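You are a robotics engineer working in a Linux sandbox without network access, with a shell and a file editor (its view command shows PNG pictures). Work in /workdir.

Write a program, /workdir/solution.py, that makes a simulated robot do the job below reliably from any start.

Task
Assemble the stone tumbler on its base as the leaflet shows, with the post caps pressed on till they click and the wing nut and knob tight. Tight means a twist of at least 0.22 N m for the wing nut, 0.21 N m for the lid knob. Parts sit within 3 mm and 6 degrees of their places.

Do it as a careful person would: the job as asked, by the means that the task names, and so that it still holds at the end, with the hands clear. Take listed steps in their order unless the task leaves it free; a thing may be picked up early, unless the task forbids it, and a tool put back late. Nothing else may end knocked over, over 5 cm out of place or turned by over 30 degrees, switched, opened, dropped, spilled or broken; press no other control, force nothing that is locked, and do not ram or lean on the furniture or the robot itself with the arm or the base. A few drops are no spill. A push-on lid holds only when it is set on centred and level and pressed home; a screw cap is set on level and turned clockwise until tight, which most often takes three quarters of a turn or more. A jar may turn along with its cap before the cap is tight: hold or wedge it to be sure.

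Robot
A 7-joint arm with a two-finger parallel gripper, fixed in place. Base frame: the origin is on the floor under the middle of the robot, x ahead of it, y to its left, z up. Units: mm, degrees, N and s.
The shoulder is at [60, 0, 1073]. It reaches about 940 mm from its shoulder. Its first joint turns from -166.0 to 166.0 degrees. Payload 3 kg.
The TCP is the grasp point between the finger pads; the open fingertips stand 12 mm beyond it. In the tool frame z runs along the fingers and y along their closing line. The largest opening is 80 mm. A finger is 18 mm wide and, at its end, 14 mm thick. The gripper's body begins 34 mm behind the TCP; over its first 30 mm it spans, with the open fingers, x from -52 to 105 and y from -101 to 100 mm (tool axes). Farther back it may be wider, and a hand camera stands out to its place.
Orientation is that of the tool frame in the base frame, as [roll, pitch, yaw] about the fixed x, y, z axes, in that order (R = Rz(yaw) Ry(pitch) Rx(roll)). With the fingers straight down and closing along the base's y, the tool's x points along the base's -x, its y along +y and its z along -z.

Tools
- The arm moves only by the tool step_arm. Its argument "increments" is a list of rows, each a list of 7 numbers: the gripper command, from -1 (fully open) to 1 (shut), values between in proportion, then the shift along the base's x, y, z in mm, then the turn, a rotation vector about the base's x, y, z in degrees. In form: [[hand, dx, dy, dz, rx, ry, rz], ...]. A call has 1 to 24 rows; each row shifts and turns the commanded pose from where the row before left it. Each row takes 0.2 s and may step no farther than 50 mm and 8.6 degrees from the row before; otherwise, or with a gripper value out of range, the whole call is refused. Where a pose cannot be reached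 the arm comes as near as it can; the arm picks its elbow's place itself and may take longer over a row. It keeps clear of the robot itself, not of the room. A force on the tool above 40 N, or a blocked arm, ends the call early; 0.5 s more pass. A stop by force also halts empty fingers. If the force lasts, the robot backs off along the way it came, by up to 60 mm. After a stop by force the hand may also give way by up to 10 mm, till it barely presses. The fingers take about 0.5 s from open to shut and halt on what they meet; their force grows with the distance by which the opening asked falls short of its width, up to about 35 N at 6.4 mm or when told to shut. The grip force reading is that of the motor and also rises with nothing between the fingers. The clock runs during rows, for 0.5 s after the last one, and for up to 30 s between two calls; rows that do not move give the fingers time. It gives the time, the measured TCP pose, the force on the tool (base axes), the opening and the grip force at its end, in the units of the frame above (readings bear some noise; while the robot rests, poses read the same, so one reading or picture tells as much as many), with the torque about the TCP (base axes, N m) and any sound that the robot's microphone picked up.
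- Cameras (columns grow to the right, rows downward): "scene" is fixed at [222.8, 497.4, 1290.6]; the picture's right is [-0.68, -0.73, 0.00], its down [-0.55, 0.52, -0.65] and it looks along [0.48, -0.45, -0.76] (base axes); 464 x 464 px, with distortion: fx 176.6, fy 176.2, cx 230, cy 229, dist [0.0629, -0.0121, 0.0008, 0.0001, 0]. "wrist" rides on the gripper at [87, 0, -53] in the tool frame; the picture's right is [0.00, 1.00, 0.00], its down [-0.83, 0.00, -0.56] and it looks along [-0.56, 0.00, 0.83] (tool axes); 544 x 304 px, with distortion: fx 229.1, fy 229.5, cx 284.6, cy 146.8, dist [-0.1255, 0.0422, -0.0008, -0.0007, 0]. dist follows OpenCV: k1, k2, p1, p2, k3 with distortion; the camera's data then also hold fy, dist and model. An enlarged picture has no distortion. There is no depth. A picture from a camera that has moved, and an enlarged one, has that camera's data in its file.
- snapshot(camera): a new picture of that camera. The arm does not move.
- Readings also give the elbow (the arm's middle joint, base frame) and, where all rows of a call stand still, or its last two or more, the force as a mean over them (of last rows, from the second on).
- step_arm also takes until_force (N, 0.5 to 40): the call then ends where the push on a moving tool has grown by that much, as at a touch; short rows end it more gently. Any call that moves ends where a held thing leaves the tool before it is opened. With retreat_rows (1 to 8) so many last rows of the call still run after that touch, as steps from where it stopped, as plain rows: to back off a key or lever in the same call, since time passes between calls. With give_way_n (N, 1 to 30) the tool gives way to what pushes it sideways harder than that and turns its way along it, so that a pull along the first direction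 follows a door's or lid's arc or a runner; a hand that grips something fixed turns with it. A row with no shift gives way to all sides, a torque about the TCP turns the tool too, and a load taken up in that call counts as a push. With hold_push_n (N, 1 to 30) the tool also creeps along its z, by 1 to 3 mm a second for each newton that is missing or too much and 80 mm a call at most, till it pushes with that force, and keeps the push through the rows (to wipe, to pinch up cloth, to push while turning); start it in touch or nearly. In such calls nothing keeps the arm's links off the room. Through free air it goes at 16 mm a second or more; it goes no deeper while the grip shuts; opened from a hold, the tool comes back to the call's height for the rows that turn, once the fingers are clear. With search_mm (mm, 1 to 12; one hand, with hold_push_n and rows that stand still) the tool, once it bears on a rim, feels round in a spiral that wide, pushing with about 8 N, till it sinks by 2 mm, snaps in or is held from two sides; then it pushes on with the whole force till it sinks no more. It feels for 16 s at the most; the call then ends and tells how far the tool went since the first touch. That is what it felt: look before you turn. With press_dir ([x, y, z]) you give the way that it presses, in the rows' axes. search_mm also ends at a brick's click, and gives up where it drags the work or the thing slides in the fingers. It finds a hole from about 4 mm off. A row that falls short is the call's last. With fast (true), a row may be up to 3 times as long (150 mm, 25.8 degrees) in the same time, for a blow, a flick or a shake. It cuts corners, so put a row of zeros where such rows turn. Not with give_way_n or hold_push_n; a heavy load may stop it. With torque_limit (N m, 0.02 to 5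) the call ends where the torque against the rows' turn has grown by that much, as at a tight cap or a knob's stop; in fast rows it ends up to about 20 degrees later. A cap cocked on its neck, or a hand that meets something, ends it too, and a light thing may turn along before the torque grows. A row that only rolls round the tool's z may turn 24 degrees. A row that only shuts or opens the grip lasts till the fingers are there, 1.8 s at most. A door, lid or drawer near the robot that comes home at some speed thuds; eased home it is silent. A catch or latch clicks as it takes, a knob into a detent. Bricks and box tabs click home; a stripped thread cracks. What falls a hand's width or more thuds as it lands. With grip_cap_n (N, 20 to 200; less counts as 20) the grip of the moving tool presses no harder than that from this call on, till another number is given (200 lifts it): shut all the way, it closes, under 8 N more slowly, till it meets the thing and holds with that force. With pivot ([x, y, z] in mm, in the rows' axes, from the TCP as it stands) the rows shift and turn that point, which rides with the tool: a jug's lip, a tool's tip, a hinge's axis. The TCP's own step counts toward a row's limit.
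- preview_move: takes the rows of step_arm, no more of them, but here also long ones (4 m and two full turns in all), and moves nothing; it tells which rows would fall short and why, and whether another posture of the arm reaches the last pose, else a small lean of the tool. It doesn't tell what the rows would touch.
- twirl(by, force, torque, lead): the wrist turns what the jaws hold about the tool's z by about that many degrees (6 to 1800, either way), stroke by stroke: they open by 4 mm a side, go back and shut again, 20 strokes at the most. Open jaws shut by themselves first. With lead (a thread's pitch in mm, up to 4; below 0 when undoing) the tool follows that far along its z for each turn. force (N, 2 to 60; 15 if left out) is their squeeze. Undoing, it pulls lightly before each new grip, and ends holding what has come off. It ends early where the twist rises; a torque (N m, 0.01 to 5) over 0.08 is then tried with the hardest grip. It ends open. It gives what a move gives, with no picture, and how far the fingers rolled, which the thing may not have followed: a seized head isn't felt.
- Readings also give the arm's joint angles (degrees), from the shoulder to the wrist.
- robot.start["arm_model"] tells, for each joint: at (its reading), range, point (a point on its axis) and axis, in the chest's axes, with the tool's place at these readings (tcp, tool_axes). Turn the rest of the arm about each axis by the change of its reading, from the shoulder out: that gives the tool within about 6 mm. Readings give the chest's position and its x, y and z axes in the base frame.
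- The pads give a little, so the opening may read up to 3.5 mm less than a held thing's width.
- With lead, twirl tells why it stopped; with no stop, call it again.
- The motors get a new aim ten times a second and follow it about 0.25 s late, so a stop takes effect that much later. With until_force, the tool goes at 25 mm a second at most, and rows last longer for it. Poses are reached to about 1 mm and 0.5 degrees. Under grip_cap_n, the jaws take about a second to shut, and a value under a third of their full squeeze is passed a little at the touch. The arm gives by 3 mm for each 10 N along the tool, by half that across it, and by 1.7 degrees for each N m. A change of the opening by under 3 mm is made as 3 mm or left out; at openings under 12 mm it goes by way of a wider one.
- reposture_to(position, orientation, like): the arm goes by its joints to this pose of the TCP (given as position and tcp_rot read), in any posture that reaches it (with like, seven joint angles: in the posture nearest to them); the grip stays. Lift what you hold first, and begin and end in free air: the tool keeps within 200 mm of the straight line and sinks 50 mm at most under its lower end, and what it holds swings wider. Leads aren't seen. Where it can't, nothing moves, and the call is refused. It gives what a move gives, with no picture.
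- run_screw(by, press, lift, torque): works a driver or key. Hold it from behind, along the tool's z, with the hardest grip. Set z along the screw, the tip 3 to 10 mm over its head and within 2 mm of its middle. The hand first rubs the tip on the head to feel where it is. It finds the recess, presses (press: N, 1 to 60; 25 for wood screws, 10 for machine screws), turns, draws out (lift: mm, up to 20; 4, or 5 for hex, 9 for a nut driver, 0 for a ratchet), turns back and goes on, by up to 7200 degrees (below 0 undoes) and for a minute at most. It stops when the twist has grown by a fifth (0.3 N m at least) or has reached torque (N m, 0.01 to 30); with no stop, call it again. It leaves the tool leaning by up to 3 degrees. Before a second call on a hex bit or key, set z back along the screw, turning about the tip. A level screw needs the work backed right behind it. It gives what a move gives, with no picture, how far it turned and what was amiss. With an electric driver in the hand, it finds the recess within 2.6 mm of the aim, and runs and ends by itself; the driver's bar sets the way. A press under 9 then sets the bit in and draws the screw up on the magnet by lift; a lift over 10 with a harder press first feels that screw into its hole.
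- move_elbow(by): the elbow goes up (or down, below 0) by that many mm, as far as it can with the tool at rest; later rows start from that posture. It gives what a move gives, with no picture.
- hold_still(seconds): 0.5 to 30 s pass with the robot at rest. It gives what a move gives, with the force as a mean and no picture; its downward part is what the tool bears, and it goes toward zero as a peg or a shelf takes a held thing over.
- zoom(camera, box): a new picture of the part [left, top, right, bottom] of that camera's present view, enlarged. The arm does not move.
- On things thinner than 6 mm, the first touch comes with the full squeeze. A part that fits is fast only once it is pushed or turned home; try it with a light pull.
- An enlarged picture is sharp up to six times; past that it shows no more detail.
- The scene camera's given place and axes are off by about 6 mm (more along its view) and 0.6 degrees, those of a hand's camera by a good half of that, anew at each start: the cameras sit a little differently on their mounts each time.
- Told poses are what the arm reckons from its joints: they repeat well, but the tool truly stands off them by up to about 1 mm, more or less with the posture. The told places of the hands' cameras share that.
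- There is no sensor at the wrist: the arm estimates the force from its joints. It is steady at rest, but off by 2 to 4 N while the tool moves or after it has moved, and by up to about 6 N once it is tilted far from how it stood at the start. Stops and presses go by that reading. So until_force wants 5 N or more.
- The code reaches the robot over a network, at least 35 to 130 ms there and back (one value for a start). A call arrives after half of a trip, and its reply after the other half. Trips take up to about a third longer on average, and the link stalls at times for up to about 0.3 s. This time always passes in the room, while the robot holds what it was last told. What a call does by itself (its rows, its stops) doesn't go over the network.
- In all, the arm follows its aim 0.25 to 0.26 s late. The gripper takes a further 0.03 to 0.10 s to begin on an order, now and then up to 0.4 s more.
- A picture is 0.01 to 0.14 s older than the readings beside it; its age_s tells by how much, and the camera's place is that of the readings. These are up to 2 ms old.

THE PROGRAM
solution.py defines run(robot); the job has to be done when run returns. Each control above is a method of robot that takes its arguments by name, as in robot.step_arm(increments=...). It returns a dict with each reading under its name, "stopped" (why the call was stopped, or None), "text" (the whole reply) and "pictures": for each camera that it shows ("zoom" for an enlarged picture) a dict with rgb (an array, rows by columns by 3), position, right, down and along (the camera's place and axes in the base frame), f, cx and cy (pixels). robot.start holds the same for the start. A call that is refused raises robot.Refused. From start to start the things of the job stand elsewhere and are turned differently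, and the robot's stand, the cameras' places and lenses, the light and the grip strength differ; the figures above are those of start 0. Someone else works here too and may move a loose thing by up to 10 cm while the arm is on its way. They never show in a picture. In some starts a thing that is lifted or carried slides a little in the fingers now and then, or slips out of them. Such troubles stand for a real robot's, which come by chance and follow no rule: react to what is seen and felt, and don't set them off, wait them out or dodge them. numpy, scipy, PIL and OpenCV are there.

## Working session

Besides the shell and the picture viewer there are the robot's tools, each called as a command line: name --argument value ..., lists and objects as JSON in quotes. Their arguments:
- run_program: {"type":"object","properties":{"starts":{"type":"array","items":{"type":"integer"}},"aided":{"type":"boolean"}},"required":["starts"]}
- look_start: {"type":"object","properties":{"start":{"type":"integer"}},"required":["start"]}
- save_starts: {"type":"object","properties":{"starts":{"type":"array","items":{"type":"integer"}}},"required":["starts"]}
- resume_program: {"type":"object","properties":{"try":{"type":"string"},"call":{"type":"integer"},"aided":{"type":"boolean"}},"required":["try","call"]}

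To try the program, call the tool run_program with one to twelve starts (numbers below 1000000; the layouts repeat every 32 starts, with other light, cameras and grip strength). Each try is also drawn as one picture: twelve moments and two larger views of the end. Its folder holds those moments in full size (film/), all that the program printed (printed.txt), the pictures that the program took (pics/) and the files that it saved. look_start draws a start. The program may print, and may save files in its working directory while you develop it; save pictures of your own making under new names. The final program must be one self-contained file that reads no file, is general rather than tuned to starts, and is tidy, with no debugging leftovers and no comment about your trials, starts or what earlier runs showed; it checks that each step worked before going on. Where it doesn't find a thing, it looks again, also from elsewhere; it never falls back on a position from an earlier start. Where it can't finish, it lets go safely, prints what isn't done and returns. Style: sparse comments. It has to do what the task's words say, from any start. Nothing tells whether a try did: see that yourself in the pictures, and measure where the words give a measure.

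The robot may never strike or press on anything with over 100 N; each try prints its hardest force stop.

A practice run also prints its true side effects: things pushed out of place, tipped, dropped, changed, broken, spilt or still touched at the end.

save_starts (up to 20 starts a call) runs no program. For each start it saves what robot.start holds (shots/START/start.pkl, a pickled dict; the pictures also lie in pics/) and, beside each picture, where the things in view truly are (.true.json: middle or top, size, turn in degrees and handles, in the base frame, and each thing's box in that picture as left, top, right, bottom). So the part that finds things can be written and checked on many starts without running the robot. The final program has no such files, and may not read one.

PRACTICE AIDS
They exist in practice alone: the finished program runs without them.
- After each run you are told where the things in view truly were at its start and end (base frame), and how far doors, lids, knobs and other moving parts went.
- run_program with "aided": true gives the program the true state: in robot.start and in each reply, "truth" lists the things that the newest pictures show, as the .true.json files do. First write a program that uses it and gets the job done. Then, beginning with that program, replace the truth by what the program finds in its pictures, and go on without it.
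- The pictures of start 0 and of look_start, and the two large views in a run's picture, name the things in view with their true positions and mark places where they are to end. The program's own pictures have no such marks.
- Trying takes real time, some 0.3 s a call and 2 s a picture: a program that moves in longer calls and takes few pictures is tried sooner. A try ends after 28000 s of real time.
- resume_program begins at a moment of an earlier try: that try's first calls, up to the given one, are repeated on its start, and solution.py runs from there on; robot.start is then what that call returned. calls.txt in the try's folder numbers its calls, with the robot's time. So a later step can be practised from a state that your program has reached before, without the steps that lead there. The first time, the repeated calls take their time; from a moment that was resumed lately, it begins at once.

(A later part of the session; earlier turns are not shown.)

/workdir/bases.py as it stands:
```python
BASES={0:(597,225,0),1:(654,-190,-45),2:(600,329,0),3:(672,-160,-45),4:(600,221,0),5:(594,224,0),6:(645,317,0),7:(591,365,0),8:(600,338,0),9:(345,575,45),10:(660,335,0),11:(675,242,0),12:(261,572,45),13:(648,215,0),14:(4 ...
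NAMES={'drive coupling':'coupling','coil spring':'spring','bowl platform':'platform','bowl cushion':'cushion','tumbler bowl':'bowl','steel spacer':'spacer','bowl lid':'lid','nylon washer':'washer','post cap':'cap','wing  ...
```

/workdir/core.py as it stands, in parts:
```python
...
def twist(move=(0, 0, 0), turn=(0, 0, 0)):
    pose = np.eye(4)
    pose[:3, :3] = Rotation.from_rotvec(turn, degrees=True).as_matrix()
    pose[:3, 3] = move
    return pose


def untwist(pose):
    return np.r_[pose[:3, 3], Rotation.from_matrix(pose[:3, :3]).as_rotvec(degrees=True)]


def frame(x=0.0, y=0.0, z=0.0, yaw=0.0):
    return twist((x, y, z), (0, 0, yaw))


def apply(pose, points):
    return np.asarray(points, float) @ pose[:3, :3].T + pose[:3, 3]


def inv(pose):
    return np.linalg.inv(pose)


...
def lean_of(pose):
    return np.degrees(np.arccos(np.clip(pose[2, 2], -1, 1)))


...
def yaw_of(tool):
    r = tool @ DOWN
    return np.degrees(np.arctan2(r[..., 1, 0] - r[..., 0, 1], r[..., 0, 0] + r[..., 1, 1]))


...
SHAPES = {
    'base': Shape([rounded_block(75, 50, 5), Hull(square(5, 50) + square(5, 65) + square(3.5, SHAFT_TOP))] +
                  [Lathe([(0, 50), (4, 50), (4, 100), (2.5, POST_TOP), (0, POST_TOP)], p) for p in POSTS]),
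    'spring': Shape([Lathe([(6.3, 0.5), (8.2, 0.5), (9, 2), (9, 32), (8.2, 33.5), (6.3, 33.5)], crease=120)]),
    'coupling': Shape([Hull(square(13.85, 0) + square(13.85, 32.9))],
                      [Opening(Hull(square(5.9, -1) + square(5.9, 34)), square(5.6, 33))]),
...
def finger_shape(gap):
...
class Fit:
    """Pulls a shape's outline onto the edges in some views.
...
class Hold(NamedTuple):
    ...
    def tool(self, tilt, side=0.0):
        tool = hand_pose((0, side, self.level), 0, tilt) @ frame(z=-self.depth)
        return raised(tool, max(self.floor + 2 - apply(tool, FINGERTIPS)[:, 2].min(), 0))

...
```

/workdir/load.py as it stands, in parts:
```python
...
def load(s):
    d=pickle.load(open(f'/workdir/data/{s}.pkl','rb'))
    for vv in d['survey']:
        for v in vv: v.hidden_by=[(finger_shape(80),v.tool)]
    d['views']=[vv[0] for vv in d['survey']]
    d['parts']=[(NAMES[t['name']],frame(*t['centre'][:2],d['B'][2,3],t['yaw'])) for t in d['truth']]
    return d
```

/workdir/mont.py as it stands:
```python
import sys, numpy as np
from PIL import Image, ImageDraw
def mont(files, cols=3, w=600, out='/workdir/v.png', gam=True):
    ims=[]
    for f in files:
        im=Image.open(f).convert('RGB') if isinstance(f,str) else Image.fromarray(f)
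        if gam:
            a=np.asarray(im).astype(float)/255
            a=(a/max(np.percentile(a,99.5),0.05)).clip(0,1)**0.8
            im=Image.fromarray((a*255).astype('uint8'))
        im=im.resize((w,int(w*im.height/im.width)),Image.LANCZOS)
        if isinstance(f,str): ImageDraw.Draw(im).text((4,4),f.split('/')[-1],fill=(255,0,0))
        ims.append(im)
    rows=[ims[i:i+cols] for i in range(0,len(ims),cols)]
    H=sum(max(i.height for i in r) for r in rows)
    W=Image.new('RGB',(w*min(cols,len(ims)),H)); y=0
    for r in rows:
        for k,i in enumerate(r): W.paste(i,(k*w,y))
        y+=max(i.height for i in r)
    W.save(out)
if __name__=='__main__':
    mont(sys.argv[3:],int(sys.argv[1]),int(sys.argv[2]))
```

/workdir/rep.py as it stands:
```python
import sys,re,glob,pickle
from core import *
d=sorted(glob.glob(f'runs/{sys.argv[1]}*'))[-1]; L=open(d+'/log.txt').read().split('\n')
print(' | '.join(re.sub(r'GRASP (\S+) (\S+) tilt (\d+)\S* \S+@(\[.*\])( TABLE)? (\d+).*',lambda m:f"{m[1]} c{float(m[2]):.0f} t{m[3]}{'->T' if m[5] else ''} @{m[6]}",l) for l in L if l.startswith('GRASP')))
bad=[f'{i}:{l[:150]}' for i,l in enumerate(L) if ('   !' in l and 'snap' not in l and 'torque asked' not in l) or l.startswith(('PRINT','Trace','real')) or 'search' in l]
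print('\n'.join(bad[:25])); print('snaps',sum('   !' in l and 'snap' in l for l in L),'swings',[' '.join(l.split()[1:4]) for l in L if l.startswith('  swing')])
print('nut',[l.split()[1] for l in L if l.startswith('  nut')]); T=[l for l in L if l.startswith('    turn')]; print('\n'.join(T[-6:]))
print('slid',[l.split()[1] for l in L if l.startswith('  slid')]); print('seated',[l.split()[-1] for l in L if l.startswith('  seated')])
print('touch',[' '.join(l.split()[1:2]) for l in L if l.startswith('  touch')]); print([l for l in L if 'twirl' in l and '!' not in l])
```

resume_program --try "050_start47" --call 187 --aided true

```text
start 47: the program ran to its end; ended at 1952 s after 772 calls; force stops 0; side effects: none; picture: runs/051_start47/film.png
truly, at the start (base frame, mm): drive coupling middle [562.0, 130.0, 746.0], turned -93.0 degrees; coil spring middle [824.0, 138.0, 747.0], turned 52.0 degrees; coil spring middle [567.0, 33.0, 747.0], turned -64.0 degrees; coil spring middle [794.0, 192.0, 747.0], turned 158.0 degrees; coil spring middle [572.0, -51.0, 747.0], turned -15.0 degrees; bowl platform middle [761.0, -60.0, 794.0], turned 127.0 degrees; bowl cushion middle [491.0, 97.0, 735.0], turned 68.0 degrees; tumbler bowl middle [776.0, 326.0, 767.0], turned -174.0 degrees; steel spacer middle [623.0, -85.0, 735.0], turned 166.0 degrees; bowl lid middle [540.0, 354.0, 744.0], turned 51.0 degrees; nylon washer middle [623.0, 2.0, 735.0], turned 160.0 degrees; post cap middle [670.0, 334.0, 740.0], turned -5.0 degrees; post cap middle [506.0, 157.0, 740.0], turned 176.0 degrees; post cap middle [479.0, -143.0, 740.0], turned -147.0 degrees; post cap middle [537.0, -4.0, 740.0], turned 93.0 degrees; wing nut middle [547.0, -175.0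, 739.0], turned 77.0 degrees
truly, at the end (base frame, mm): coil spring middle [648.0, 73.0, 797.0], turned -96.0 degrees; coil spring middle [749.0, 74.0, 797.0], turned -63.0 degrees; coil spring middle [647.0, 176.0, 797.0], turned 157.0 degrees; bowl platform middle [698.0, 125.0, 878.0], turned -179.0 degrees; tumbler bowl middle [698.0, 124.0, 866.0], turned -155.0 degrees; bowl lid middle [698.0, 124.0, 912.0], turned 54.0 degrees; nylon washer middle [698.0, 125.0, 931.0], turned 152.0 degrees; post cap middle [648.0, 75.0, 829.0], turned -5.0 degrees; post cap middle [648.0, 175.0, 829.0], turned -164.0 degrees; post cap middle [748.0, 75.0, 830.0], turned -148.0 degrees; post cap middle [748.0, 175.0, 829.0], turned 73.0 degrees; lid knob middle [698.0, 125.0, 945.0], turned 1.0 degrees
Setback: the spring is not where it was seen.
Setback: the spring had fallen over.
```

```bash
cd /workdir; python3 rep.py 051; grep -n "inspect\|^GRASP\|  gap\|  put" runs/051_start47/log.txt | head -30 | cut -c1-200
```

```text
spring c12 t6->T @466 | spring c8 t6->T @504 | spring c0 t45->T @531 | spring c5 t45->T @643 | spring c1 t0 @787 | spring c1 t0 @831 | platform c0 t0 @869 | cap c1 t0 @904 | cap c1 t6 @945 | cap c1 t6 @988 | cap c1 t6 @1031 | cushion c2 t6 @1073 | bowl c3 t40 @1120 | spacer c1 t0 @1176 | nut c1 t0 @1218 | lid c0 t0 @1689 | washer c0 t6 @1745 | knob c0 t0 @1792
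51:PRINT Setback: the spring is not where it was seen.
95:PRINT Setback: the spring had fallen over.
551:real 2099 {'hold_still': [1, 0.4], 'snapshot': [25, 18.400000000000002], 'step_arm': [595, 1645.9999999999998], 'reposture_to': [18, 30.50000000000000
snaps 4 swings ['2 1.04 0.13', '1 1.54 1.39', '1 0.91 0.45', '0 1.03 1.03', '2 0.95 0.02', '2 5.37 4.78', '2 5.44 3.69', '1 1.76 1.25', '2 0.94 0.04', '2 4.89 0.12', '2 3.90 0.26', '1 1.22 0.51']
nut ['154.50', '154.50', '153.50', '153.50', '152.50', '152.50', '152.50', '151.50', '151.50', '151.50', '151.50', '150.50', '150.50', '149.50', '149.50', '148.50']
    turn 116.98 0.43 0.29 [2.95 5.46 0.97] 17.20 27.60 [0.11 1.61] False
    turn 104.98 0.49 0.34 [2.45 4.37 1.42] 17.20 28.60 [0.28 1.81] False
    turn 92.98 0.45 0.32 [2.8  4.97 1.66] 17.20 28.10 [0.4  1.92] False
    turn 80.98 0.53 0.42 [3.54 4.39 2.54] 17.20 27.50 [0.54 2.07] False
    turn 68.98 0.42 0.35 [3.25 4.43 1.67] 17.40 28.40 [0.71 2.17] False
    turn 56.98 0.63 0.51 [5.24 3.46 1.13] 18.30 28.20 [0.85 2.26] False
slid ['1.15', '0.00', '2.82', '0.62', '0.70', '0.57', '0.41', '1.57', '2.06', '1.03', '0.30', '7.59', '0.02', '0.02', '0.05', '0.04', '0.05']
seated ['0.86', '0.88', '0.58', '0.98', '0.98', '0.95', '0.98', '0.87', '0.62', '0.75', '0.72', '0.80', '0.83', '0.91']
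touch ['2.60', '6.35', '4.94', '4.94', '11.69', '9.48']
['  twirl 1020.00 [697.83 125.36 951.3 ] [ 2.06 -0.12  0.22]', '  twirl 467.00 [697.99 124.61 950.11] [ 0.73 -0.47  1.22]', "real 2099 {'hold_still': [1, 0.4], 'snapshot': [25, 18.400000000000002], 'step_arm': [595, 1645.9999999999998], 'reposture_to': [18, 30.500000000000007], 'zoom': [131, 80.6], 'twirl': [2, 195.3]}"]
11:inspect [810.58 162.48  84.74] spring 0.36 lying spring 0.60
20:GRASP spring 12.32 tilt 6.00 spring@[ -11. -326.] TABLE 466.70
26:  gap 17.80 [ 0.21 -0.92  0.03]
32:  put spring@[ -11. -326.] TABLE lift 0.00 at [ 1.03  0.42  0.52  0.16  0.23 -0.44] [-1.27 -1.73  6.22]
33:GRASP spring 8.14 tilt 6.00 spring@[-202.  103.] TABLE 504.60
39:  gap 33.80 [ 0.17 -1.17 -0.04]
46:  put spring@[-202.  103.] TABLE lift 0.00 at [ 0.34 -0.32 -0.4  -0.4   0.2  -0.18] [ 2.1 -2.3  1.5]
47:GRASP spring 0.22 tilt 45.00 spring@[-172. -207.] TABLE 531.80
62:inspect [535.94 175.85  37.09] spring 0.27 lying spring 0.58
71:inspect [459.9  362.61 165.37] spacer 0.07 lying spacer 0.36
77:GRASP spring 5.03 tilt 45.00 spring@[-102. -227.] TABLE 643.80
87:  gap 17.20 [-0.73 -1.09  0.55]
95:  put spring@[-102. -227.] TABLE lift 1.50 at [-2.76 -0.35  1.17 -0.14  0.    0.04] [ 0.51 -0.72  4.83]
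103:inspect [589.88 -98.88  -0.14] spring 0.89 lying spring 0.51
108:inspect [626.17 -83.32  -0.14] spacer 0.78 lying spacer 0.27
119:GRASP spring 0.70 tilt 0.00 spring@[-50  50] 787.70
125:  gap 18.70 [ 0.79 -1.54  0.7 ]
131:  put spring@[-50  50] lift 0.00 at [ 0.31 -0.56  0.11  0.01 -0.22 -0.1 ] [-0.9  -1.04  5.71]
134:GRASP spring 0.70 tilt 0.00 spring@[-50 -50] 831.00
140:  gap 18.70 [ 1.19 -1.35  1.88]
146:  put spring@[-50 -50] lift 0.00 at [ 0.88 -0.52 -0.72  0.22  0.01  0.2 ] [ 0.49 -3.7   4.17]
149:GRASP platform 0.00 tilt 0.00 platform@[0 0] 869.80
155:  gap 5.50 [-0.49 -1.34  1.91]
161:  put platform@[0 0] lift 0.00 at [-0.68 -0.95 -0.3  -0.15  0.16  0.09] [ 1.6  -1.1   1.37]
164:GRASP cap 0.70 tilt 0.00 cap@[-50 -50] 904.90
170:  gap 17.00 [ 1.72 -2.25  1.23]
176:  put cap@[-50 -50] lift 0.00 at [ 0.93 -0.1   1.7  -0.09  0.03  0.14] [ 0.91 -2.66  5.95]
182:GRASP cap 0.84 tilt 6.00 cap@[50 50] 945.60
188:  gap 17.20 [ 1.2  -4.58  0.56]
195:  put cap@[50 50] lift 0.00 at [ 0.17 -0.69  3.35 -0.22 -0.05  0.06] [ 0.5 -1.8  1.5]
```

View /workdir/runs/051_start47/film.png

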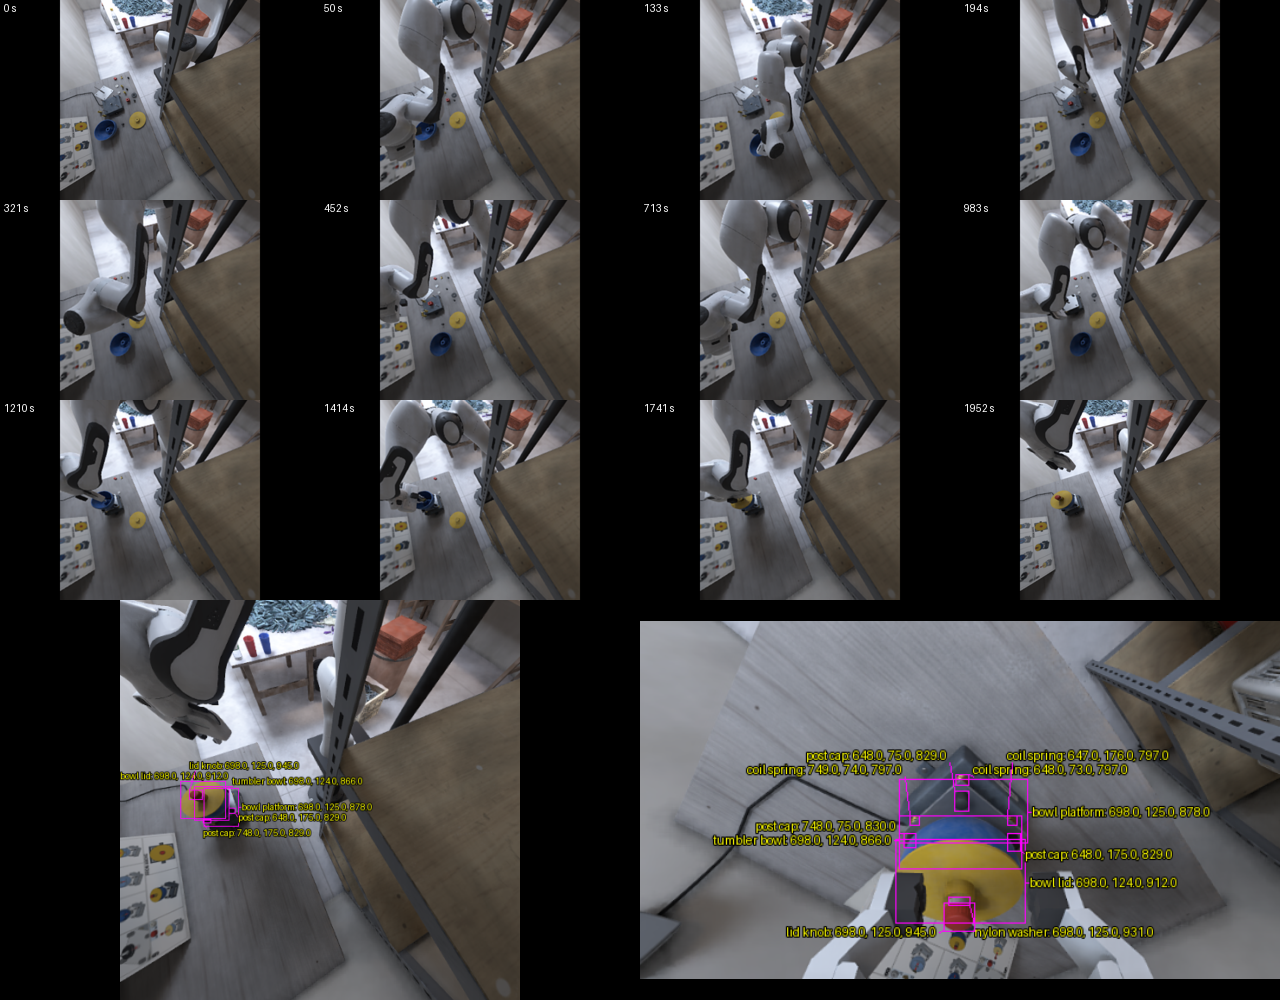

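```bash
cd /workdir; sed -n 33,52p runs/051_start47/log.txt | cut -c1-170; grep -n -B3 -A4 "  touch" runs/051_start47/log.txt | grep -v '#' | cut -c1-150 | head -70; grep -n swing runs/051_start47/log.txt | cut -c1-170
```

```text
GRASP spring 8.14 tilt 6.00 spring@[-202.  103.] TABLE 504.60
  sight spring [-0.21 -0.22  1.31] 0.74 0.24 0.52
   # 7 
  sight spring [-0.48  0.36  0.3 ] 0.42 0.64 0.45
   # 8 
  crossing [-0.33 -0.01]
  gap 33.80 [ 0.17 -1.17 -0.04]
  held [ 0.    0.64  0.93  0.   -0.   -0.  ] 0.50 0.57
   # 9 
  held [ 0.    0.69  0.6  -0.   -0.    0.  ] 0.26 0.33
   # 10 
  slid 0.00
  touch 2.60 [ 0.32  0.44 -0.14]
  put spring@[-202.  103.] TABLE lift 0.00 at [ 0.34 -0.32 -0.4  -0.4   0.2  -0.18] [ 2.1 -2.3  1.5]
GRASP spring 0.22 tilt 45.00 spring@[-172. -207.] TABLE 531.80
  sight spring [-0.88  0.61  0.12] 0.57 0.23 0.44
   # 11 
  sight spring [-4.64 -4.46  6.2 ] 0.03 0.03 0.05
   # 12 
PRINT Setback: the spring is not where it was seen.
42-  held [ 0.    0.69  0.6  -0.   -0.    0.  ] 0.26 0.33
44-  slid 0.00
45:  touch 2.60 [ 0.32  0.44 -0.14]
46-  put spring@[-202.  103.] TABLE lift 0.00 at [ 0.34 -0.32 -0.4  -0.4   0.2  -0.18] [ 2.1 -2.3  1.5]
47-GRASP spring 0.22 tilt 45.00 spring@[-172. -207.] TABLE 531.80
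48-  sight spring [-0.88  0.61  0.12] 0.57 0.23 0.44
--
191-  held [ 0.    0.81  2.6   0.   -0.   -0.  ] 0.55 0.52
193-  slid 1.57
194:  touch 6.35 [-2.4 -2.2  0.4]
195-  put cap@[50 50] lift 0.00 at [ 0.17 -0.69  3.35 -0.22 -0.05  0.06] [ 0.5 -1.8  1.5]
196-  press 838.24 [-0.7 -2.   4.4] 
197-  press 838.14 [-2.6 -2.6  8.3] 
198-   ! 272 step_arm None snap [748.1, 174.9, 837.3] [2.7, 49.7, 15.9, 78.9, -15.1, 59.9, 2.3] []
--
211-  held [-0.    0.75 -1.54 -0.    0.   -0.  ] 0.47 0.45
213-  slid 2.06
214:  touch 4.94 [ 0.6 -0.2  0.3]
215-  put cap@[-50  50] lift 0.00 at [ 0.12 -0.26  1.94 -0.32 -0.16 -0.03] [ 1.  -2.6  2. ]
216-  press 839.14 [ 2.  -3.3  4.7] 
217-  press 839.04 [-1.  -3.5  9.3] 
218-   ! 296 step_arm None snap [648.4, 175.4, 838.3] [-13.0, 36.7, 32.7, 109.1, -34.8, 46.8, -39.2] []
--
231-  held [ 0.   -0.04  0.54  0.   -0.    0.  ] 0.56 0.28
233-  slid 1.03
234:  touch 4.94 [-0.7 -0.3  1.7]
235-  put cap@[ 50 -50] lift 0.00 at [ 0.12 -0.81  1.94 -0.18  0.13 -0.34] [ 0.5 -1.3  2.8]
236-  press 837.64 [-2.4 -2.9  6.6] 
237-  press 837.54 [-4.3 -3.2 10.5] 
238-   ! 320 step_arm None snap [748.5, 75.0, 836.4] [-21.0, 51.4, 34.9, 85.0, -29.8, 59.2, 31.9] []
--
277-  held [ 0.02  1.01 -5.07 -0.76 -6.17 -0.12] 0.35 0.42
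279-  slid 7.59
280:  touch 11.69 [1.1 0.3 2.3]
281:  touch 9.48 [-0.1 -0.9 -2.4]
282-  put bowl@[0 0] lift 0.00 at [ 0.61 -0.42  6.34 -0.16 -0.01 -0.24] [-0.5 -2.4 -1.8]
283-  seated [ 1.  0.  0.  0.  0. -0.] 0.62
285-GRASP spacer 0.72 tilt 0.00 spacer@[0 0] 1176.80
1:  swing 2 1.04 0.13 [[ -15.   29.   19.  104.  -21.   25. -163.]] [ -16.   29.   20.  104.  -22.   25. -162.]
69:  swing 1 1.54 1.39 [[-38.  21.  71. 126. -26.  50. -82.]] [-38.  20.  70. 126. -25.  50. -82.]
70:  swing 1 0.91 0.45 [[-18.  12.  53. 127. -13.  47. 110.]] [-19.  12.  54. 127. -13.  47. 110.]
78:  swing 0 1.03 1.03 [] [-19.  12.  54. 127. -13.  47. 110.]
79:  swing 2 0.95 0.02 [[ 13.  13.  19. 134. -69.  54. -43.]] [ 13.  13.  18. 134. -68.  54. -43.]
82:  swing 2 5.37 4.78 [[ 57.  14. -27. 135. -60.  46. -47.]] [ 55.  14. -24. 135. -61.  46. -47.]
83:  swing 2 5.44 3.69 [[ -70.   55.   73.  140. -134.   18. -109.]] [ -69.   53.   72.  140. -136.   17. -106.]
90:  swing 1 1.76 1.25 [[ -65.   45.   70.  137. -140.   11.  -94.]] [ -65.   45.   70.  137. -141.   11.  -93.]
91:  swing 2 0.94 0.04 [[ -23.   29.   11.  103.    3.   77. -164.]] [ -24.   29.   12.  103.    3.   77. -164.]
248:  swing 2 4.89 0.12 [[ -4.  24.  17. 101.  -8.  56. -64.]] [ -4.  24.  17. 102.  -8.  55. -64.]
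492:  swing 2 3.90 0.26 [[  6.  23.   6. 103.  -1.  54.  28.]] [  7.  22.   4. 102.  -1.  54.  28.]
495:  swing 1 1.22 0.51 [[ -16.   24.   56.  114.  -25.   55. -117.]] [ -15.   24.   56.  114.  -25.   55. -117.]
```

```bash
cd /workdir; for d in runs/03[1-9]* runs/04* runs/05*; do [ -f $d/log.txt ] && awk -v d=$d '/^GRASP/{on=($2=="bowl"); if(on)print d,$0} on&&/^  (held|slid|touch|put|search|seated)/{print} on&&prev~/^  held/{print} {prev=$0}' $d/log.txt; done | cut -c1-130
```

```text
runs/031_start5 GRASP bowl 0.88 tilt 40.00 bowl@[0 0] 775.90
  held [ 1.32 -1.22 -0.21  1.19 -0.49 -0.31] 0.56
   # 51 [([696.0, 413.0, 768.0], 0)]
  held [ 1.5  -0.97 -0.43  1.   -1.66 -0.4 ] 0.48
   # 52 [([599.0, 224.0, 1001.0], 1)]
  touch 70.10 [ 0.73 -2.43  1.3 ]
  put bowl@[0 0] lift 0.00 at [ 0.23  0.51  0.68 -0.56 -0.11  0.25] [0.41 2.   2.97]
  seated [ 2.19  1.96  0.64  0.06  0.27 -0.  ] 0.55 0.52
runs/033_start13 GRASP bowl 2.61 tilt 40.00 bowl@[0 0] 694.50
  held [ 0.02  0.87  0.58  0.3  -0.    0.05] 0.50 0.55
   # 65 [([728.0, 510.0, 768.0], 0)]
  held [-0.02  0.7   0.01  0.91 -0.21  0.05] 0.61 0.61
   # 66 [([649.0, 268.0, 1005.0], 4)]
  slid 1.42
  touch 3.30 [1.5 0.5 4.4]
  put bowl@[0 0] lift 0.00 at [-0.23 -0.04  0.68  0.32 -0.07  0.26] [ 0.  -1.6  4.2]
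  seated [-0.08 -2.58  0.65  0.  ] 0.61 0.57
runs/036_start13 GRASP bowl 2.61 tilt 40.00 bowl@[0 0] 549.90
runs/036_start13 GRASP bowl 1.10 tilt 40.00 bowl@[0 0] 599.90
runs/036_start13 GRASP bowl 1.00 tilt 40.00 bowl@[0 0] 659.50
runs/036_start13 GRASP bowl 0.92 tilt 40.00 bowl@[0 0] 720.00
runs/036_start13 GRASP bowl 1.10 tilt 40.00 bowl@[0 0] 779.10
runs/036_start13 GRASP bowl 1.10 tilt 40.00 bowl@[0 0] 833.40
runs/036_start13 GRASP bowl 0.92 tilt 40.00 bowl@[0 0] 890.10
runs/036_start13 GRASP bowl 1.10 tilt 40.00 bowl@[0 0] 952.80
runs/036_start13 GRASP bowl 1.00 tilt 40.00 bowl@[0 0] 1016.90
runs/036_start13 GRASP bowl 1.10 tilt 40.00 bowl@[0 0] 1077.80
runs/036_start13 GRASP bowl 0.92 tilt 40.00 bowl@[0 0] 1141.70
runs/036_start13 GRASP bowl 1.00 tilt 40.00 bowl@[0 0] 1207.80
runs/042_start14 GRASP bowl 2.58 tilt 40.00 bowl@[0 0] 677.00
  held [0.04 1.3  0.44 0.21 0.18 0.08] 0.55 0.67
   # 69 [([586.0, 591.0, 768.0], 0)]
  held [ 0.03  1.26  1.07  0.56 -0.27  0.07] 0.56 0.66
   # 70 [([499.0, 324.0, 1002.0], 0)]
  slid 0.64
  touch 3.10 [0.  0.3 1.7]
  put bowl@[0 0] lift 0.00 at [ 0.21  0.06  0.1  -0.06 -0.08  0.2 ] [0.6 1.6 2.1]
  seated [ 0. -2.  1.  0.] 0.68
runs/043_start15 GRASP bowl 4.28 tilt 32.00 bowl@[ -6. 349.] TABLE 72.90
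  held [0.01 1.09 0.33 0.48 0.32 1.44] 0.50 0.58
   # 2 [([774.0, 327.0, 768.0], 0)]
  held [-0.04  1.09  0.28  1.11  0.4   1.77] 0.46 0.65
   # 3 [([690.0, 474.0, 787.0], 1)]
  slid 1.14
  touch 3.10 [-0.08 -0.02  2.13]
  put bowl@[ -6. 349.] TABLE lift 0.00 at [ 0.82  0.69  0.62  0.43 -0.3  -0.03] [-0.1  2.8  0.4]
runs/043_start15 GRASP bowl 2.58 tilt 40.00 bowl@[0 0] 695.40
  held [ 0.03  0.76  0.7   0.43 -0.11 -0.06] 0.65 0.63
   # 71 [([690.0, 475.0, 768.0], 0)]
  held [0.03 0.61 0.39 0.6  0.   0.01] 0.64 0.64
   # 72 [([699.0, 126.0, 1002.0], 0)]
  slid 0.54
  touch 3.30 [-0.57 -1.07  1.51]
  put bowl@[0 0] lift 0.00 at [-0.07 -0.37  0.4  -0.05 -0.12 -0.04] [ 0.2 -0.5 -0.3]
  seated [ 1. -1.  1.  0.] 0.68
runs/049_start1 GRASP bowl 2.73 tilt 40.00 bowl@[0 0] 566.00
runs/049_start1 GRASP bowl 3.21 tilt 40.00 bowl@[0 0] 636.10
runs/049_start1 GRASP bowl 3.53 tilt 40.00 bowl@[0 0] 751.40
  held [ 0.04  0.45  0.77  0.36 -0.09  0.77] 0.63 0.65
   # 12 [([831.0, -174.0, 768.0], 0)]
runs/049_start1 GRASP bowl 2.58 tilt 40.00 bowl@[0 0] 850.20
  held [ 0.02  0.64  0.56  0.35 -0.15 -0.69] 0.52 0.65
   # 17 [([798.0, -122.0, 768.0], 0)]
  held [ 0.03  0.52  0.17  1.17  0.05 -0.5 ] 0.56 0.67
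   # 18 [([651.0, -192.0, 1001.0], 1)]
  slid 1.63
  touch 2.59 [ 2.1 -1.1  1.5]
  put bowl@[0 0] lift 0.00 at [-0.31 -0.04 -0.17  0.06 -0.18 -0.18] [ 2.5 -0.6  1.9]
  seated [-1. -1.  1.  0.  0. -0.] 0.68
runs/050_start47 GRASP bowl 4.28 tilt 32.00 bowl@[ -6. 349.] TABLE 74.90
  held [-0.05  1.34  0.54  0.23 -0.38  1.46] 0.44 0.60
   # 2 [([774.0, 327.0, 767.0], 0)]
  held [-0.06  0.43 -0.83  1.63 -3.8   0.96] 0.39 0.39
   # 3 [([689.0, 473.0, 788.0], 1)]
  slid 4.72
  put bowl@[ -6. 349.] TABLE lift 0.00 at [ 1.3   1.24  1.64  0.48 -0.48  0.01] [-1.08 -3.03  5.44]
runs/051_start47 GRASP bowl 2.58 tilt 40.00 bowl@[0 0] 1120.80
  held [ 0.08  1.91  0.51 -0.24 -0.39  0.76] 0.41 0.67
   # 75 [([690.0, 472.0, 768.0], 0)]
  held [ 0.02  1.01 -5.07 -0.76 -6.17 -0.12] 0.35 0.42
   # 76 [([699.0, 120.0, 990.0], 2)]
  slid 7.59
  touch 11.69 [1.1 0.3 2.3]
  touch 9.48 [-0.1 -0.9 -2.4]
  put bowl@[0 0] lift 0.00 at [ 0.61 -0.42  6.34 -0.16 -0.01 -0.24] [-0.5 -2.4 -1.8]
  seated [ 1.  0.  0.  0.  0. -0.] 0.62
```

```bash
cd /workdir; cat dbg.py; ls runs/051_start47/d07[56]*; python3 mont.py 2 800 runs/051_start47/d075* runs/051_start47/d076* runs/050_start47/d002* runs/050_start47/d003*
```

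```text
import json, numpy as np, cv2, pickle
from PIL import Image
from core import *
from mont import mont
def pic(path):
    d=json.load(open(path[:-4]+'.json')); d['rgb']=np.asarray(Image.open(path).convert('RGB')); return d
def draw(view,items,blockers=(),k=2,count=400):
    a=view.rgb/255; a=(a/max(np.percentile(a,99.5),.05)).clip(0,1)**.8
    im=cv2.resize((a*255).astype('uint8'),None,fx=k,fy=k,interpolation=cv2.INTER_CUBIC)
    for shape,pose in items:
        P,_=outline(shape,pose,view,blockers,count)
        for u in view.project(P): cv2.circle(im,(int((u[0]*k+(k-1)/2)*8),int((u[1]*k+(k-1)/2)*8)),9,(0,255,0),-1,cv2.LINE_AA,3)
    return im
np.set_printoptions(precision=2,suppress=True,linewidth=160)
runs/051_start47/d075_held_bowl.jpg
runs/051_start47/d076_held_bowl.jpg
```

View /workdir/v.png

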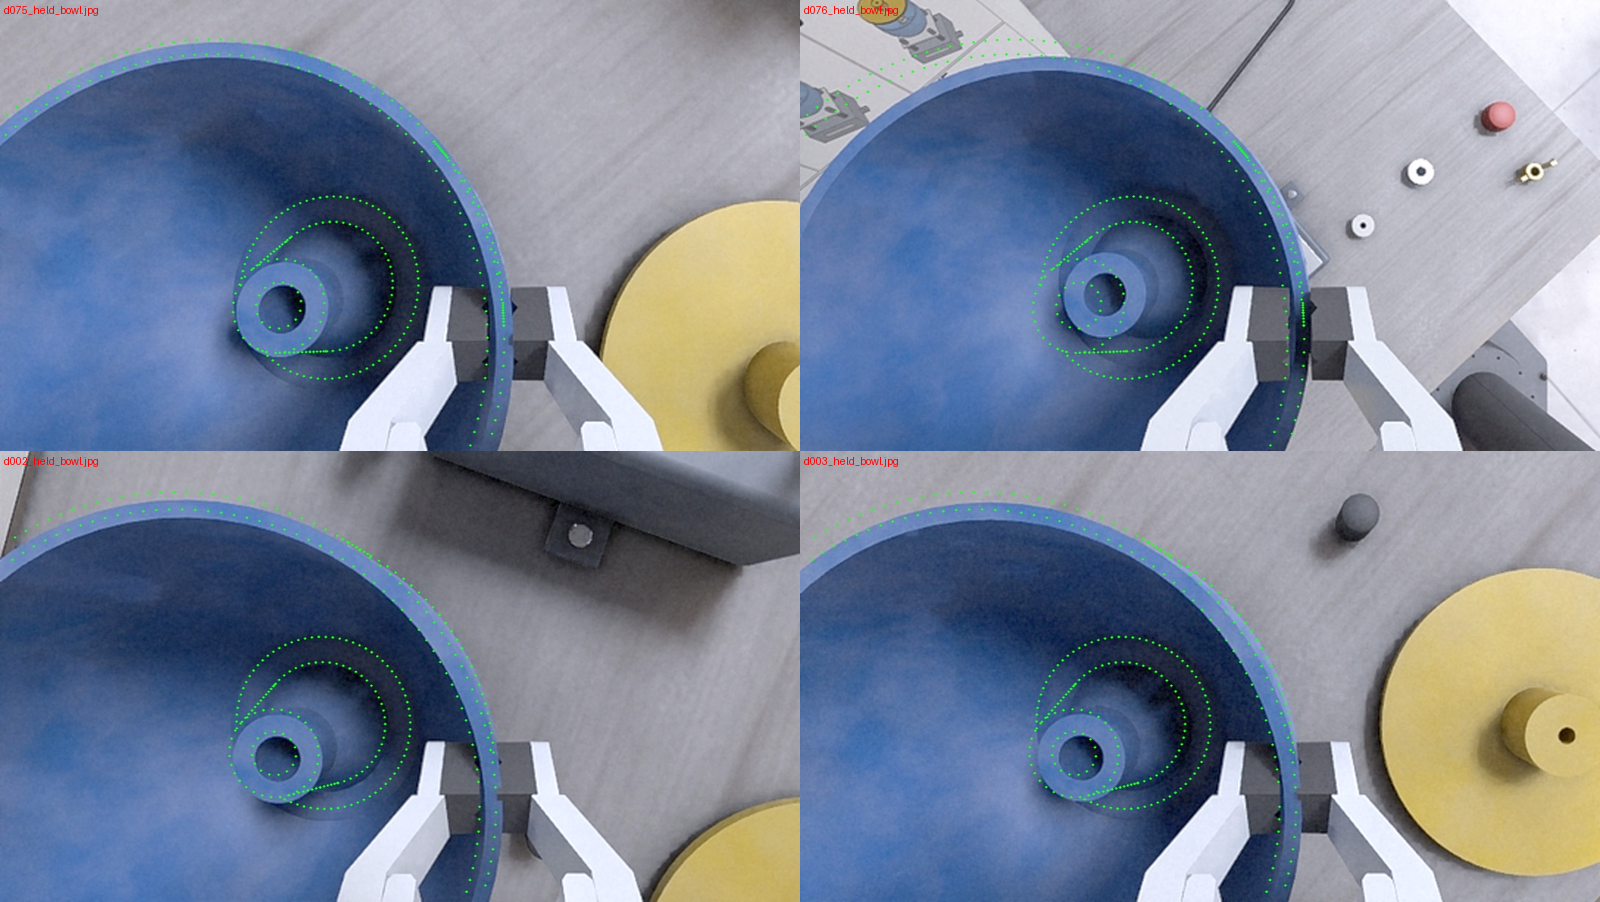

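```bash
cd /workdir; cat > t31.py <<'E'
from dbg import *
import glob,sys
from bases import NAMES
def pairs(kinds):
    for d in sorted(glob.glob('runs/0[3-9]*/kept.pkl')):
        try: K=pickle.load(open(d,'rb'))
        except Exception as e: continue
        for i,k in enumerate(K):
            if k['tag']=='held' and k['kind'] in kinds and d>'runs/033':
                v=k['view']; v.hidden_by=[(finger_shape(round(k['gap'])),v.tool)]
                t=[t for t in k['truth'] or [] if NAMES.get(t['name'])==k['kind']]
                yield d[5:8],i,k,v,(t[0] if t else None)
if __name__=='__main__':
  for run,i,k,v,t in pairs(sys.argv[1:]):
    sh=SHAPES[k['kind']]; H={'bowl':37.5,'lid':14,'platform':64.5}[k['kind']]; pivot=frame(*v.tool[:3,3],yaw_of(v.tool)); out=[]
    for z in (0,-3,-6,-9,-12):
        for s in (-4,0,4):
            p=pivot@twist((0,0,z),(0,s,0))@inv(pivot)@k['pose']
            f=Fit(sh,p,[v],(1,1,3,2,3,2),about=pivot,reach=2.0); f=Fit(sh,f.pose,[v],(1,1,3,2,3,2),about=pivot,reach=.7)
            out.append((f.quality,untwist(inv(pivot)@f.pose@inv(k['pose'])@pivot),apply(f.pose,(0,0,H)),lean_of(f.pose)))
    out.sort(key=lambda o:-o[0]); print(run,i,k['kind'],t and (t['centre'],t.get('tilt')))
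    last=None
    for o in out[:6]:
        if last is None or np.abs(o[1]-last).max()>.7: print('    ',f'{o[0]:.3f}',o[1],t and o[2]-t['centre'],f'{o[3]:.1f}')
        last=o[1]
E
python3 t31.py bowl
```

```text
033 65 bowl ([728.0, 510.0, 768.0], 0)
     0.554 [ 0.03  0.9   0.72  0.35 -0.02  0.07] [-1.6   0.3   0.94] 0.3
033 66 bowl ([649.0, 268.0, 1005.0], 4)
     0.613 [ 0.32  0.74  0.19  0.99 -0.22 -0.21] [-0.48  0.93  1.76] 4.1
042 69 bowl ([586.0, 591.0, 768.0], 0)
     0.669 [ 0.22  1.33  0.67  0.31  0.15 -0.05] [-0.49  0.53  0.8 ] 0.3
042 70 bowl ([499.0, 324.0, 1002.0], 0)
     0.660 [-0.29  1.31  1.16  0.6  -0.24  0.35] [-0.56  0.13  1.16] 0.8
043 2 bowl ([774.0, 327.0, 768.0], 0)
     0.578 [0.42 1.15 0.36 0.47 0.43 1.16] [-0.19  0.97  0.62] 0.5
043 3 bowl ([690.0, 474.0, 787.0], 1)
     0.650 [0.26 1.14 0.35 1.14 0.46 1.56] [-1.01  1.4   0.99] 1.4
043 71 bowl ([690.0, 475.0, 768.0], 0)
     0.630 [ 0.01  0.77  0.82  0.48 -0.15 -0.04] [-1.34  0.91  0.88] 0.6
043 72 bowl ([699.0, 126.0, 1002.0], 0)
     0.647 [ 0.38  0.6   0.66  0.71 -0.1  -0.27] [-1.    1.17  0.73] 1.0
049 12 bowl ([831.0, -174.0, 768.0], 0)
     0.650 [ 0.14  0.46  0.78  0.37 -0.07  0.69] [-0.88  1.14  0.41] 0.3
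049 17 bowl ([798.0, -122.0, 768.0], 0)
     0.649 [-0.09  0.65  0.64  0.39 -0.17 -0.6 ] [-0.55  1.14  0.5 ] 0.5
     0.545 [-0.08  0.63  2.2   0.39 -1.81 -0.58] [-0.16  1.91  2.01] 1.9
049 18 bowl ([651.0, -192.0, 1001.0], 1)
     0.675 [-0.07  0.53  0.39  1.25 -0.02 -0.42] [0.2  0.9  0.96] 1.5
050 2 bowl ([774.0, 327.0, 767.0], 0)
     0.603 [ 0.25  1.4   0.58  0.22 -0.28  1.27] [-0.97 -0.66  2.31] 0.3
050 3 bowl ([689.0, 473.0, 788.0], 1)
     0.655 [-0.18  1.3   0.15  1.07 -0.25  1.71] [-0.46  0.21  1.66] 1.2
051 75 bowl ([690.0, 472.0, 768.0], 0)
     0.676 [ 0.17  1.97  0.62 -0.2  -0.34  0.72] [-0.57 -0.36  1.17] 0.4
051 76 bowl ([699.0, 120.0, 990.0], 2)
     0.693 [ -0.72   1.9  -10.07   1.21   1.56   0.5 ] [-1.24  0.01  1.98] 2.1
     0.690 [  0.46   1.87 -10.25   1.15   1.64  -0.43] [-1.2   0.01  1.9 ] 2.1
     0.488 [  0.1    1.8  -13.15  -1.25   3.29  -0.02] [0.13 0.6  2.09] 3.6
```

```bash
cd /workdir; time python3 t31.py lid platform
```

```text
033 31 platform ([745.0, 11.0, 795.0], 0)
     0.628 [-0.9  -0.31  0.45  0.13 -0.76  0.02] [-0.22 -0.39  0.73] 0.8
     0.475 [ 1.14 -0.42 -7.14  1.16  0.06  0.04] [ 0.66  0.93 -6.84] 0.9
     0.453 [-0.91 -0.24 -3.94  0.82 -2.19  0.07] [ 0.3   0.62 -3.62] 2.3
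033 32 platform ([648.0, 275.0, 920.0], 1)
     0.508 [-1.   -0.45  1.05  0.18 -0.56 -0.19] [ 0.39 -1.13  1.81] 1.0
     0.486 [-2.01  0.09  0.28 -0.1  -1.21 -0.21] [-0.04 -1.62  1.05] 1.5
     0.405 [ 1.61 -0.66  0.25  0.35 -0.28 -0.14] [0.91 1.23 1.01] 0.8
     0.377 [-0.7  -0.18 -3.87 -0.77 -2.24 -0.17] [ 1.05  0.26 -3.09] 2.6
     0.375 [ -0.19  -0.79 -13.19   2.4   -0.85  -0.04] [ -0.63   0.09 -12.38] 2.9
033 107 lid ([531.0, 579.0, 744.0], 0)
     0.773 [ 0.02 -0.02  0.13  0.09 -0.37  0.  ] [-0.76  0.22  1.11] 0.1
033 108 lid ([647.0, 274.0, 978.0], 0)
     0.718 [ 0.12 -0.14  0.16  0.43 -0.14  0.01] [0.38 0.62 1.57] 0.2
     0.434 [-0.06 -0.36 -2.33  2.25 -1.34  0.05] [ 0.3   0.63 -0.91] 2.2
036 31 platform ([745.0, 12.0, 795.0], 0)
     0.626 [-0.28 -0.35  0.69  0.12 -0.81 -0.07] [ 0.36 -1.1   1.21] 0.6
     0.607 [-0.31  0.75  0.7  -0.4  -0.82 -0.16] [-0.07 -0.51  1.22] 0.9
     0.461 [ 0.66 -0.3  -2.83  0.73 -1.63 -0.02] [ 1.34  0.16 -2.29] 1.5
     0.459 [ 1.7  -0.37 -7.13  1.1  -0.04 -0.03] [ 1.16  0.27 -6.6 ] 0.8
     0.447 [-0.56 -0.28 -3.95  0.86 -2.42 -0.02] [ 0.74 -0.12 -3.39] 2.3
036 32 platform ([648.0, 274.0, 920.0], 1)
     0.500 [-0.81 -0.18  1.2   0.02 -0.86 -0.29] [ 0.01 -1.07  1.54] 0.8
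     0.422 [ 2.66 -0.55  0.87  0.3  -0.03 -0.23] [0.67 1.74 1.21] 0.4
     0.386 [ 0.17 -0.11 -2.88 -0.71 -2.01 -0.29] [ 0.77  0.63 -2.53] 2.1
     0.384 [  0.08  -0.89 -12.95   2.37  -1.08  -0.13] [ -0.76   0.14 -12.56] 2.7
     0.380 [-1.05 -0.15 -4.1  -0.86 -2.87 -0.3 ] [ 0.8   0.01 -3.72] 3.0
037 30 platform ([648.0, -36.0, 795.0], 0)
     0.766 [-0.7   0.53  0.02 -0.17 -0.3  -0.09] [-0.92 -1.12 -0.53] 0.3
     0.601 [-5.79  0.32 -5.14  0.64 -3.56 -0.42] [-3.71 -1.68 -5.6 ] 3.6
     0.513 [ 0.47 -0.67 -7.37  1.45  0.04 -0.03] [-0.   -0.9  -7.93] 1.6
037 31 platform ([597.0, 225.0, 920.0], 0)
     0.659 [-1.47  0.51  0.63 -0.3  -0.43 -0.32] [-0.22 -2.45  0.53] 0.4
     0.523 [-2.22  0.63 -4.23  0.49 -2.2  -0.32] [-0.79 -1.86 -4.31] 2.1
     0.509 [-3.08  0.39 -5.21  0.75 -2.76 -0.29] [-0.82 -2.34 -5.27] 2.7
     0.477 [-3.04  0.42 -5.5  -0.47 -3.   -0.43] [ 0.02 -2.28 -5.53] 2.9
042 27 platform ([549.0, 80.0, 794.0], 0)
     0.632 [ 0.97 -0.08  0.91  0.1   0.3  -0.18] [ 0.47 -0.01  2.23] 0.3
     0.627 [-0.02 -0.19  0.14  0.07 -0.38 -0.1 ] [ 0.35 -0.53  1.46] 0.4
     0.588 [-1.68 -0.15 -1.52  0.33 -1.5  -0.22] [-0.23 -1.21 -0.19] 1.5
042 28 platform ([498.0, 326.0, 919.0], 1)
     0.638 [-0.83 -0.3   0.66  0.01 -0.65 -0.45] [ 0.27 -1.07  1.7 ] 1.0
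     0.630 [ 0.11 -0.27  1.41 -0.01 -0.03 -0.42] [ 0.34 -0.58  2.45] 0.4
     0.512 [ 0.38 -0.33 -2.48 -0.51 -1.44 -0.53] [ 0.97  0.6  -1.44] 1.8
     0.496 [-1.7  -0.46 -4.6  -0.67 -2.95 -0.57] [ 1.03 -0.45 -3.51] 3.3
042 107 lid ([416.0, 588.0, 744.0], 0)
     0.856 [ 0.14  0.02  0.89 -0.08 -0.21 -0.  ] [-0.48  0.28  0.96] 0.2
     0.424 [ 0.8   0.5  -1.64 -1.29  2.87  0.06] [-0.75  0.32 -1.56] 3.3
042 112 lid ([414.0, 586.0, 744.0], 0)
     0.832 [ 0.04 -0.08  0.34 -0.06 -0.13 -0.  ] [0.05 0.06 1.09] 0.2
     0.478 [-0.35  0.03 -1.13 -1.05 -1.16 -0.04] [ 0.15 -0.13 -0.37] 1.6
042 113 lid ([496.0, 324.0, 980.0], 0)
     0.793 [-0.02 -0.12  0.31  0.08 -0.1   0.  ] [0.74 0.03 1.06] 0.1
043 39 platform ([761.0, -61.0, 794.0], 0)
     0.756 [-1.26 -0.14  0.08  0.07 -0.44  0.05] [-0.44  0.84  1.83] 0.5
     0.753 [-2.37  0.03 -0.52  0.01 -1.08  0.01] [-1.1   0.77  1.24] 1.1
     0.634 [-3.95 -0.12  2.95  0.34 -0.28  0.07] [-3.17  0.2   4.7 ] 0.4
     0.618 [-3.21 -0.01 -2.22  0.27 -1.89 -0.75] [-1.4   0.8  -0.44] 1.9
     0.600 [-4.67  0.09 -3.16  0.33 -2.68 -0.84] [-2.31  0.67 -1.36] 2.7
043 40 platform ([699.0, 125.0, 919.0], 0)
     0.691 [-1.69 -0.08  0.35  0.   -0.51  0.08] [-0.8  -0.41  1.41] 0.8
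     0.683 [-0.69 -0.13  1.    0.01  0.1   0.1 ] [-0.56  0.12  2.06] 0.2
     0.601 [ 2.1   0.54  0.08 -0.06  0.63  0.17] [-0.31  2.6   1.14] 0.4
     0.496 [-0.99 -1.13 -3.53  0.01 -1.71  0.18] [ 0.7   0.68 -2.44] 2.0
     0.464 [-1.99  0.98 -4.18 -0.97 -2.22  0.07] [-0.85  0.58 -3.07] 2.6
043 108 lid ([540.0, 354.0, 744.0], 0)
     0.868 [-0.77  0.03  0.04 -0.02  0.11 -0.01] [0.46 0.58 1.13] 0.1
043 109 lid ([698.0, 126.0, 979.0], 0)
     0.807 [-0.44 -0.01 -0.04  0.28  0.21 -0.  ] [-0.19  0.7   1.25] 0.2
047 31 platform ([543.0, -413.0, 794.0], 0)
     0.756 [ 0.19 -0.52  0.61  0.3   0.64  0.11] [0.43 0.99 1.84] 0.6
     0.729 [-1.25 -0.53 -0.1   0.3  -0.19  0.11] [-0.34  0.6   1.13] 0.3
     0.639 [-3.27 -0.48 -1.03  0.28 -1.3   0.1 ] [-1.47  0.09  0.2 ] 1.4
     0.580 [-1.96 -0.72  1.65 -0.17  0.36  0.12] [-1.09 -0.34  2.88] 0.4
047 32 platform ([652.0, -193.0, 919.0], 0)
     0.806 [-0.79 -0.39  1.02  0.25  0.24  0.09] [-0.25  0.63  1.68] 0.6
     0.788 [-2.19 -0.39  0.41  0.27 -0.55  0.08] [-1.09  0.57  1.07] 0.8
     0.519 [  0.78  -0.05 -13.57   0.48   1.32   0.08] [  0.53   1.19 -12.88] 1.5
049 57 lid ([764.0, 97.0, 744.0], 0)
     0.852 [-1.06 -0.56 -0.27  0.1   0.02 -0.04] [0.31 0.66 0.67] 0.2
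049 58 lid ([651.0, -193.0, 979.0], 0)
     0.814 [-1.09 -0.55 -0.28  0.19  0.08 -0.03] [-0.02  1.1   0.56] 0.6
051 41 platform ([761.0, -60.0, 794.0], 0)
     0.814 [-0.67  0.67  0.36  0.02 -0.65 -0.  ] [-0.45 -0.6   1.83] 0.5
051 42 platform ([696.0, 124.0, 921.0], 0)
     0.573 [-2.14  1.8   0.15 -0.47 -1.29 -0.01] [-1.54 -1.56  0.82] 1.1
     0.570 [-0.73  0.76  0.78  0.02 -0.47  0.07] [-0.61 -1.03  1.45] 0.4
     0.496 [-0.06  1.85 -0.7  -0.29 -1.01  0.08] [-1.06  0.26 -0.03] 0.8
     0.488 [ 0.21  0.88 -0.83  0.28 -0.86  0.1 ] [-0.47  0.22 -0.16] 0.9
     0.422 [  0.08   1.08 -11.96   1.32  -0.09   0.08] [ -1.59  -0.09 -11.27] 1.6
051 114 lid ([539.0, 354.0, 744.0], 0)
     0.849 [ 0.48  0.8   0.69 -0.05 -0.13  0.  ] [ 0.58 -0.11  1.02] 0.1
     0.407 [ 1.64  0.59 -2.45  0.5   4.75 -0.01] [ 0.75  0.16 -2.09] 4.8
051 115 lid ([697.0, 125.0, 979.0], 0)
     0.820 [ 0.56  0.75  0.66  0.16  0.1  -0.02] [-0.03 -0.46  0.64] 0.2
real	0m58.838s
user	0m58.097s
sys	0m0.912s
```

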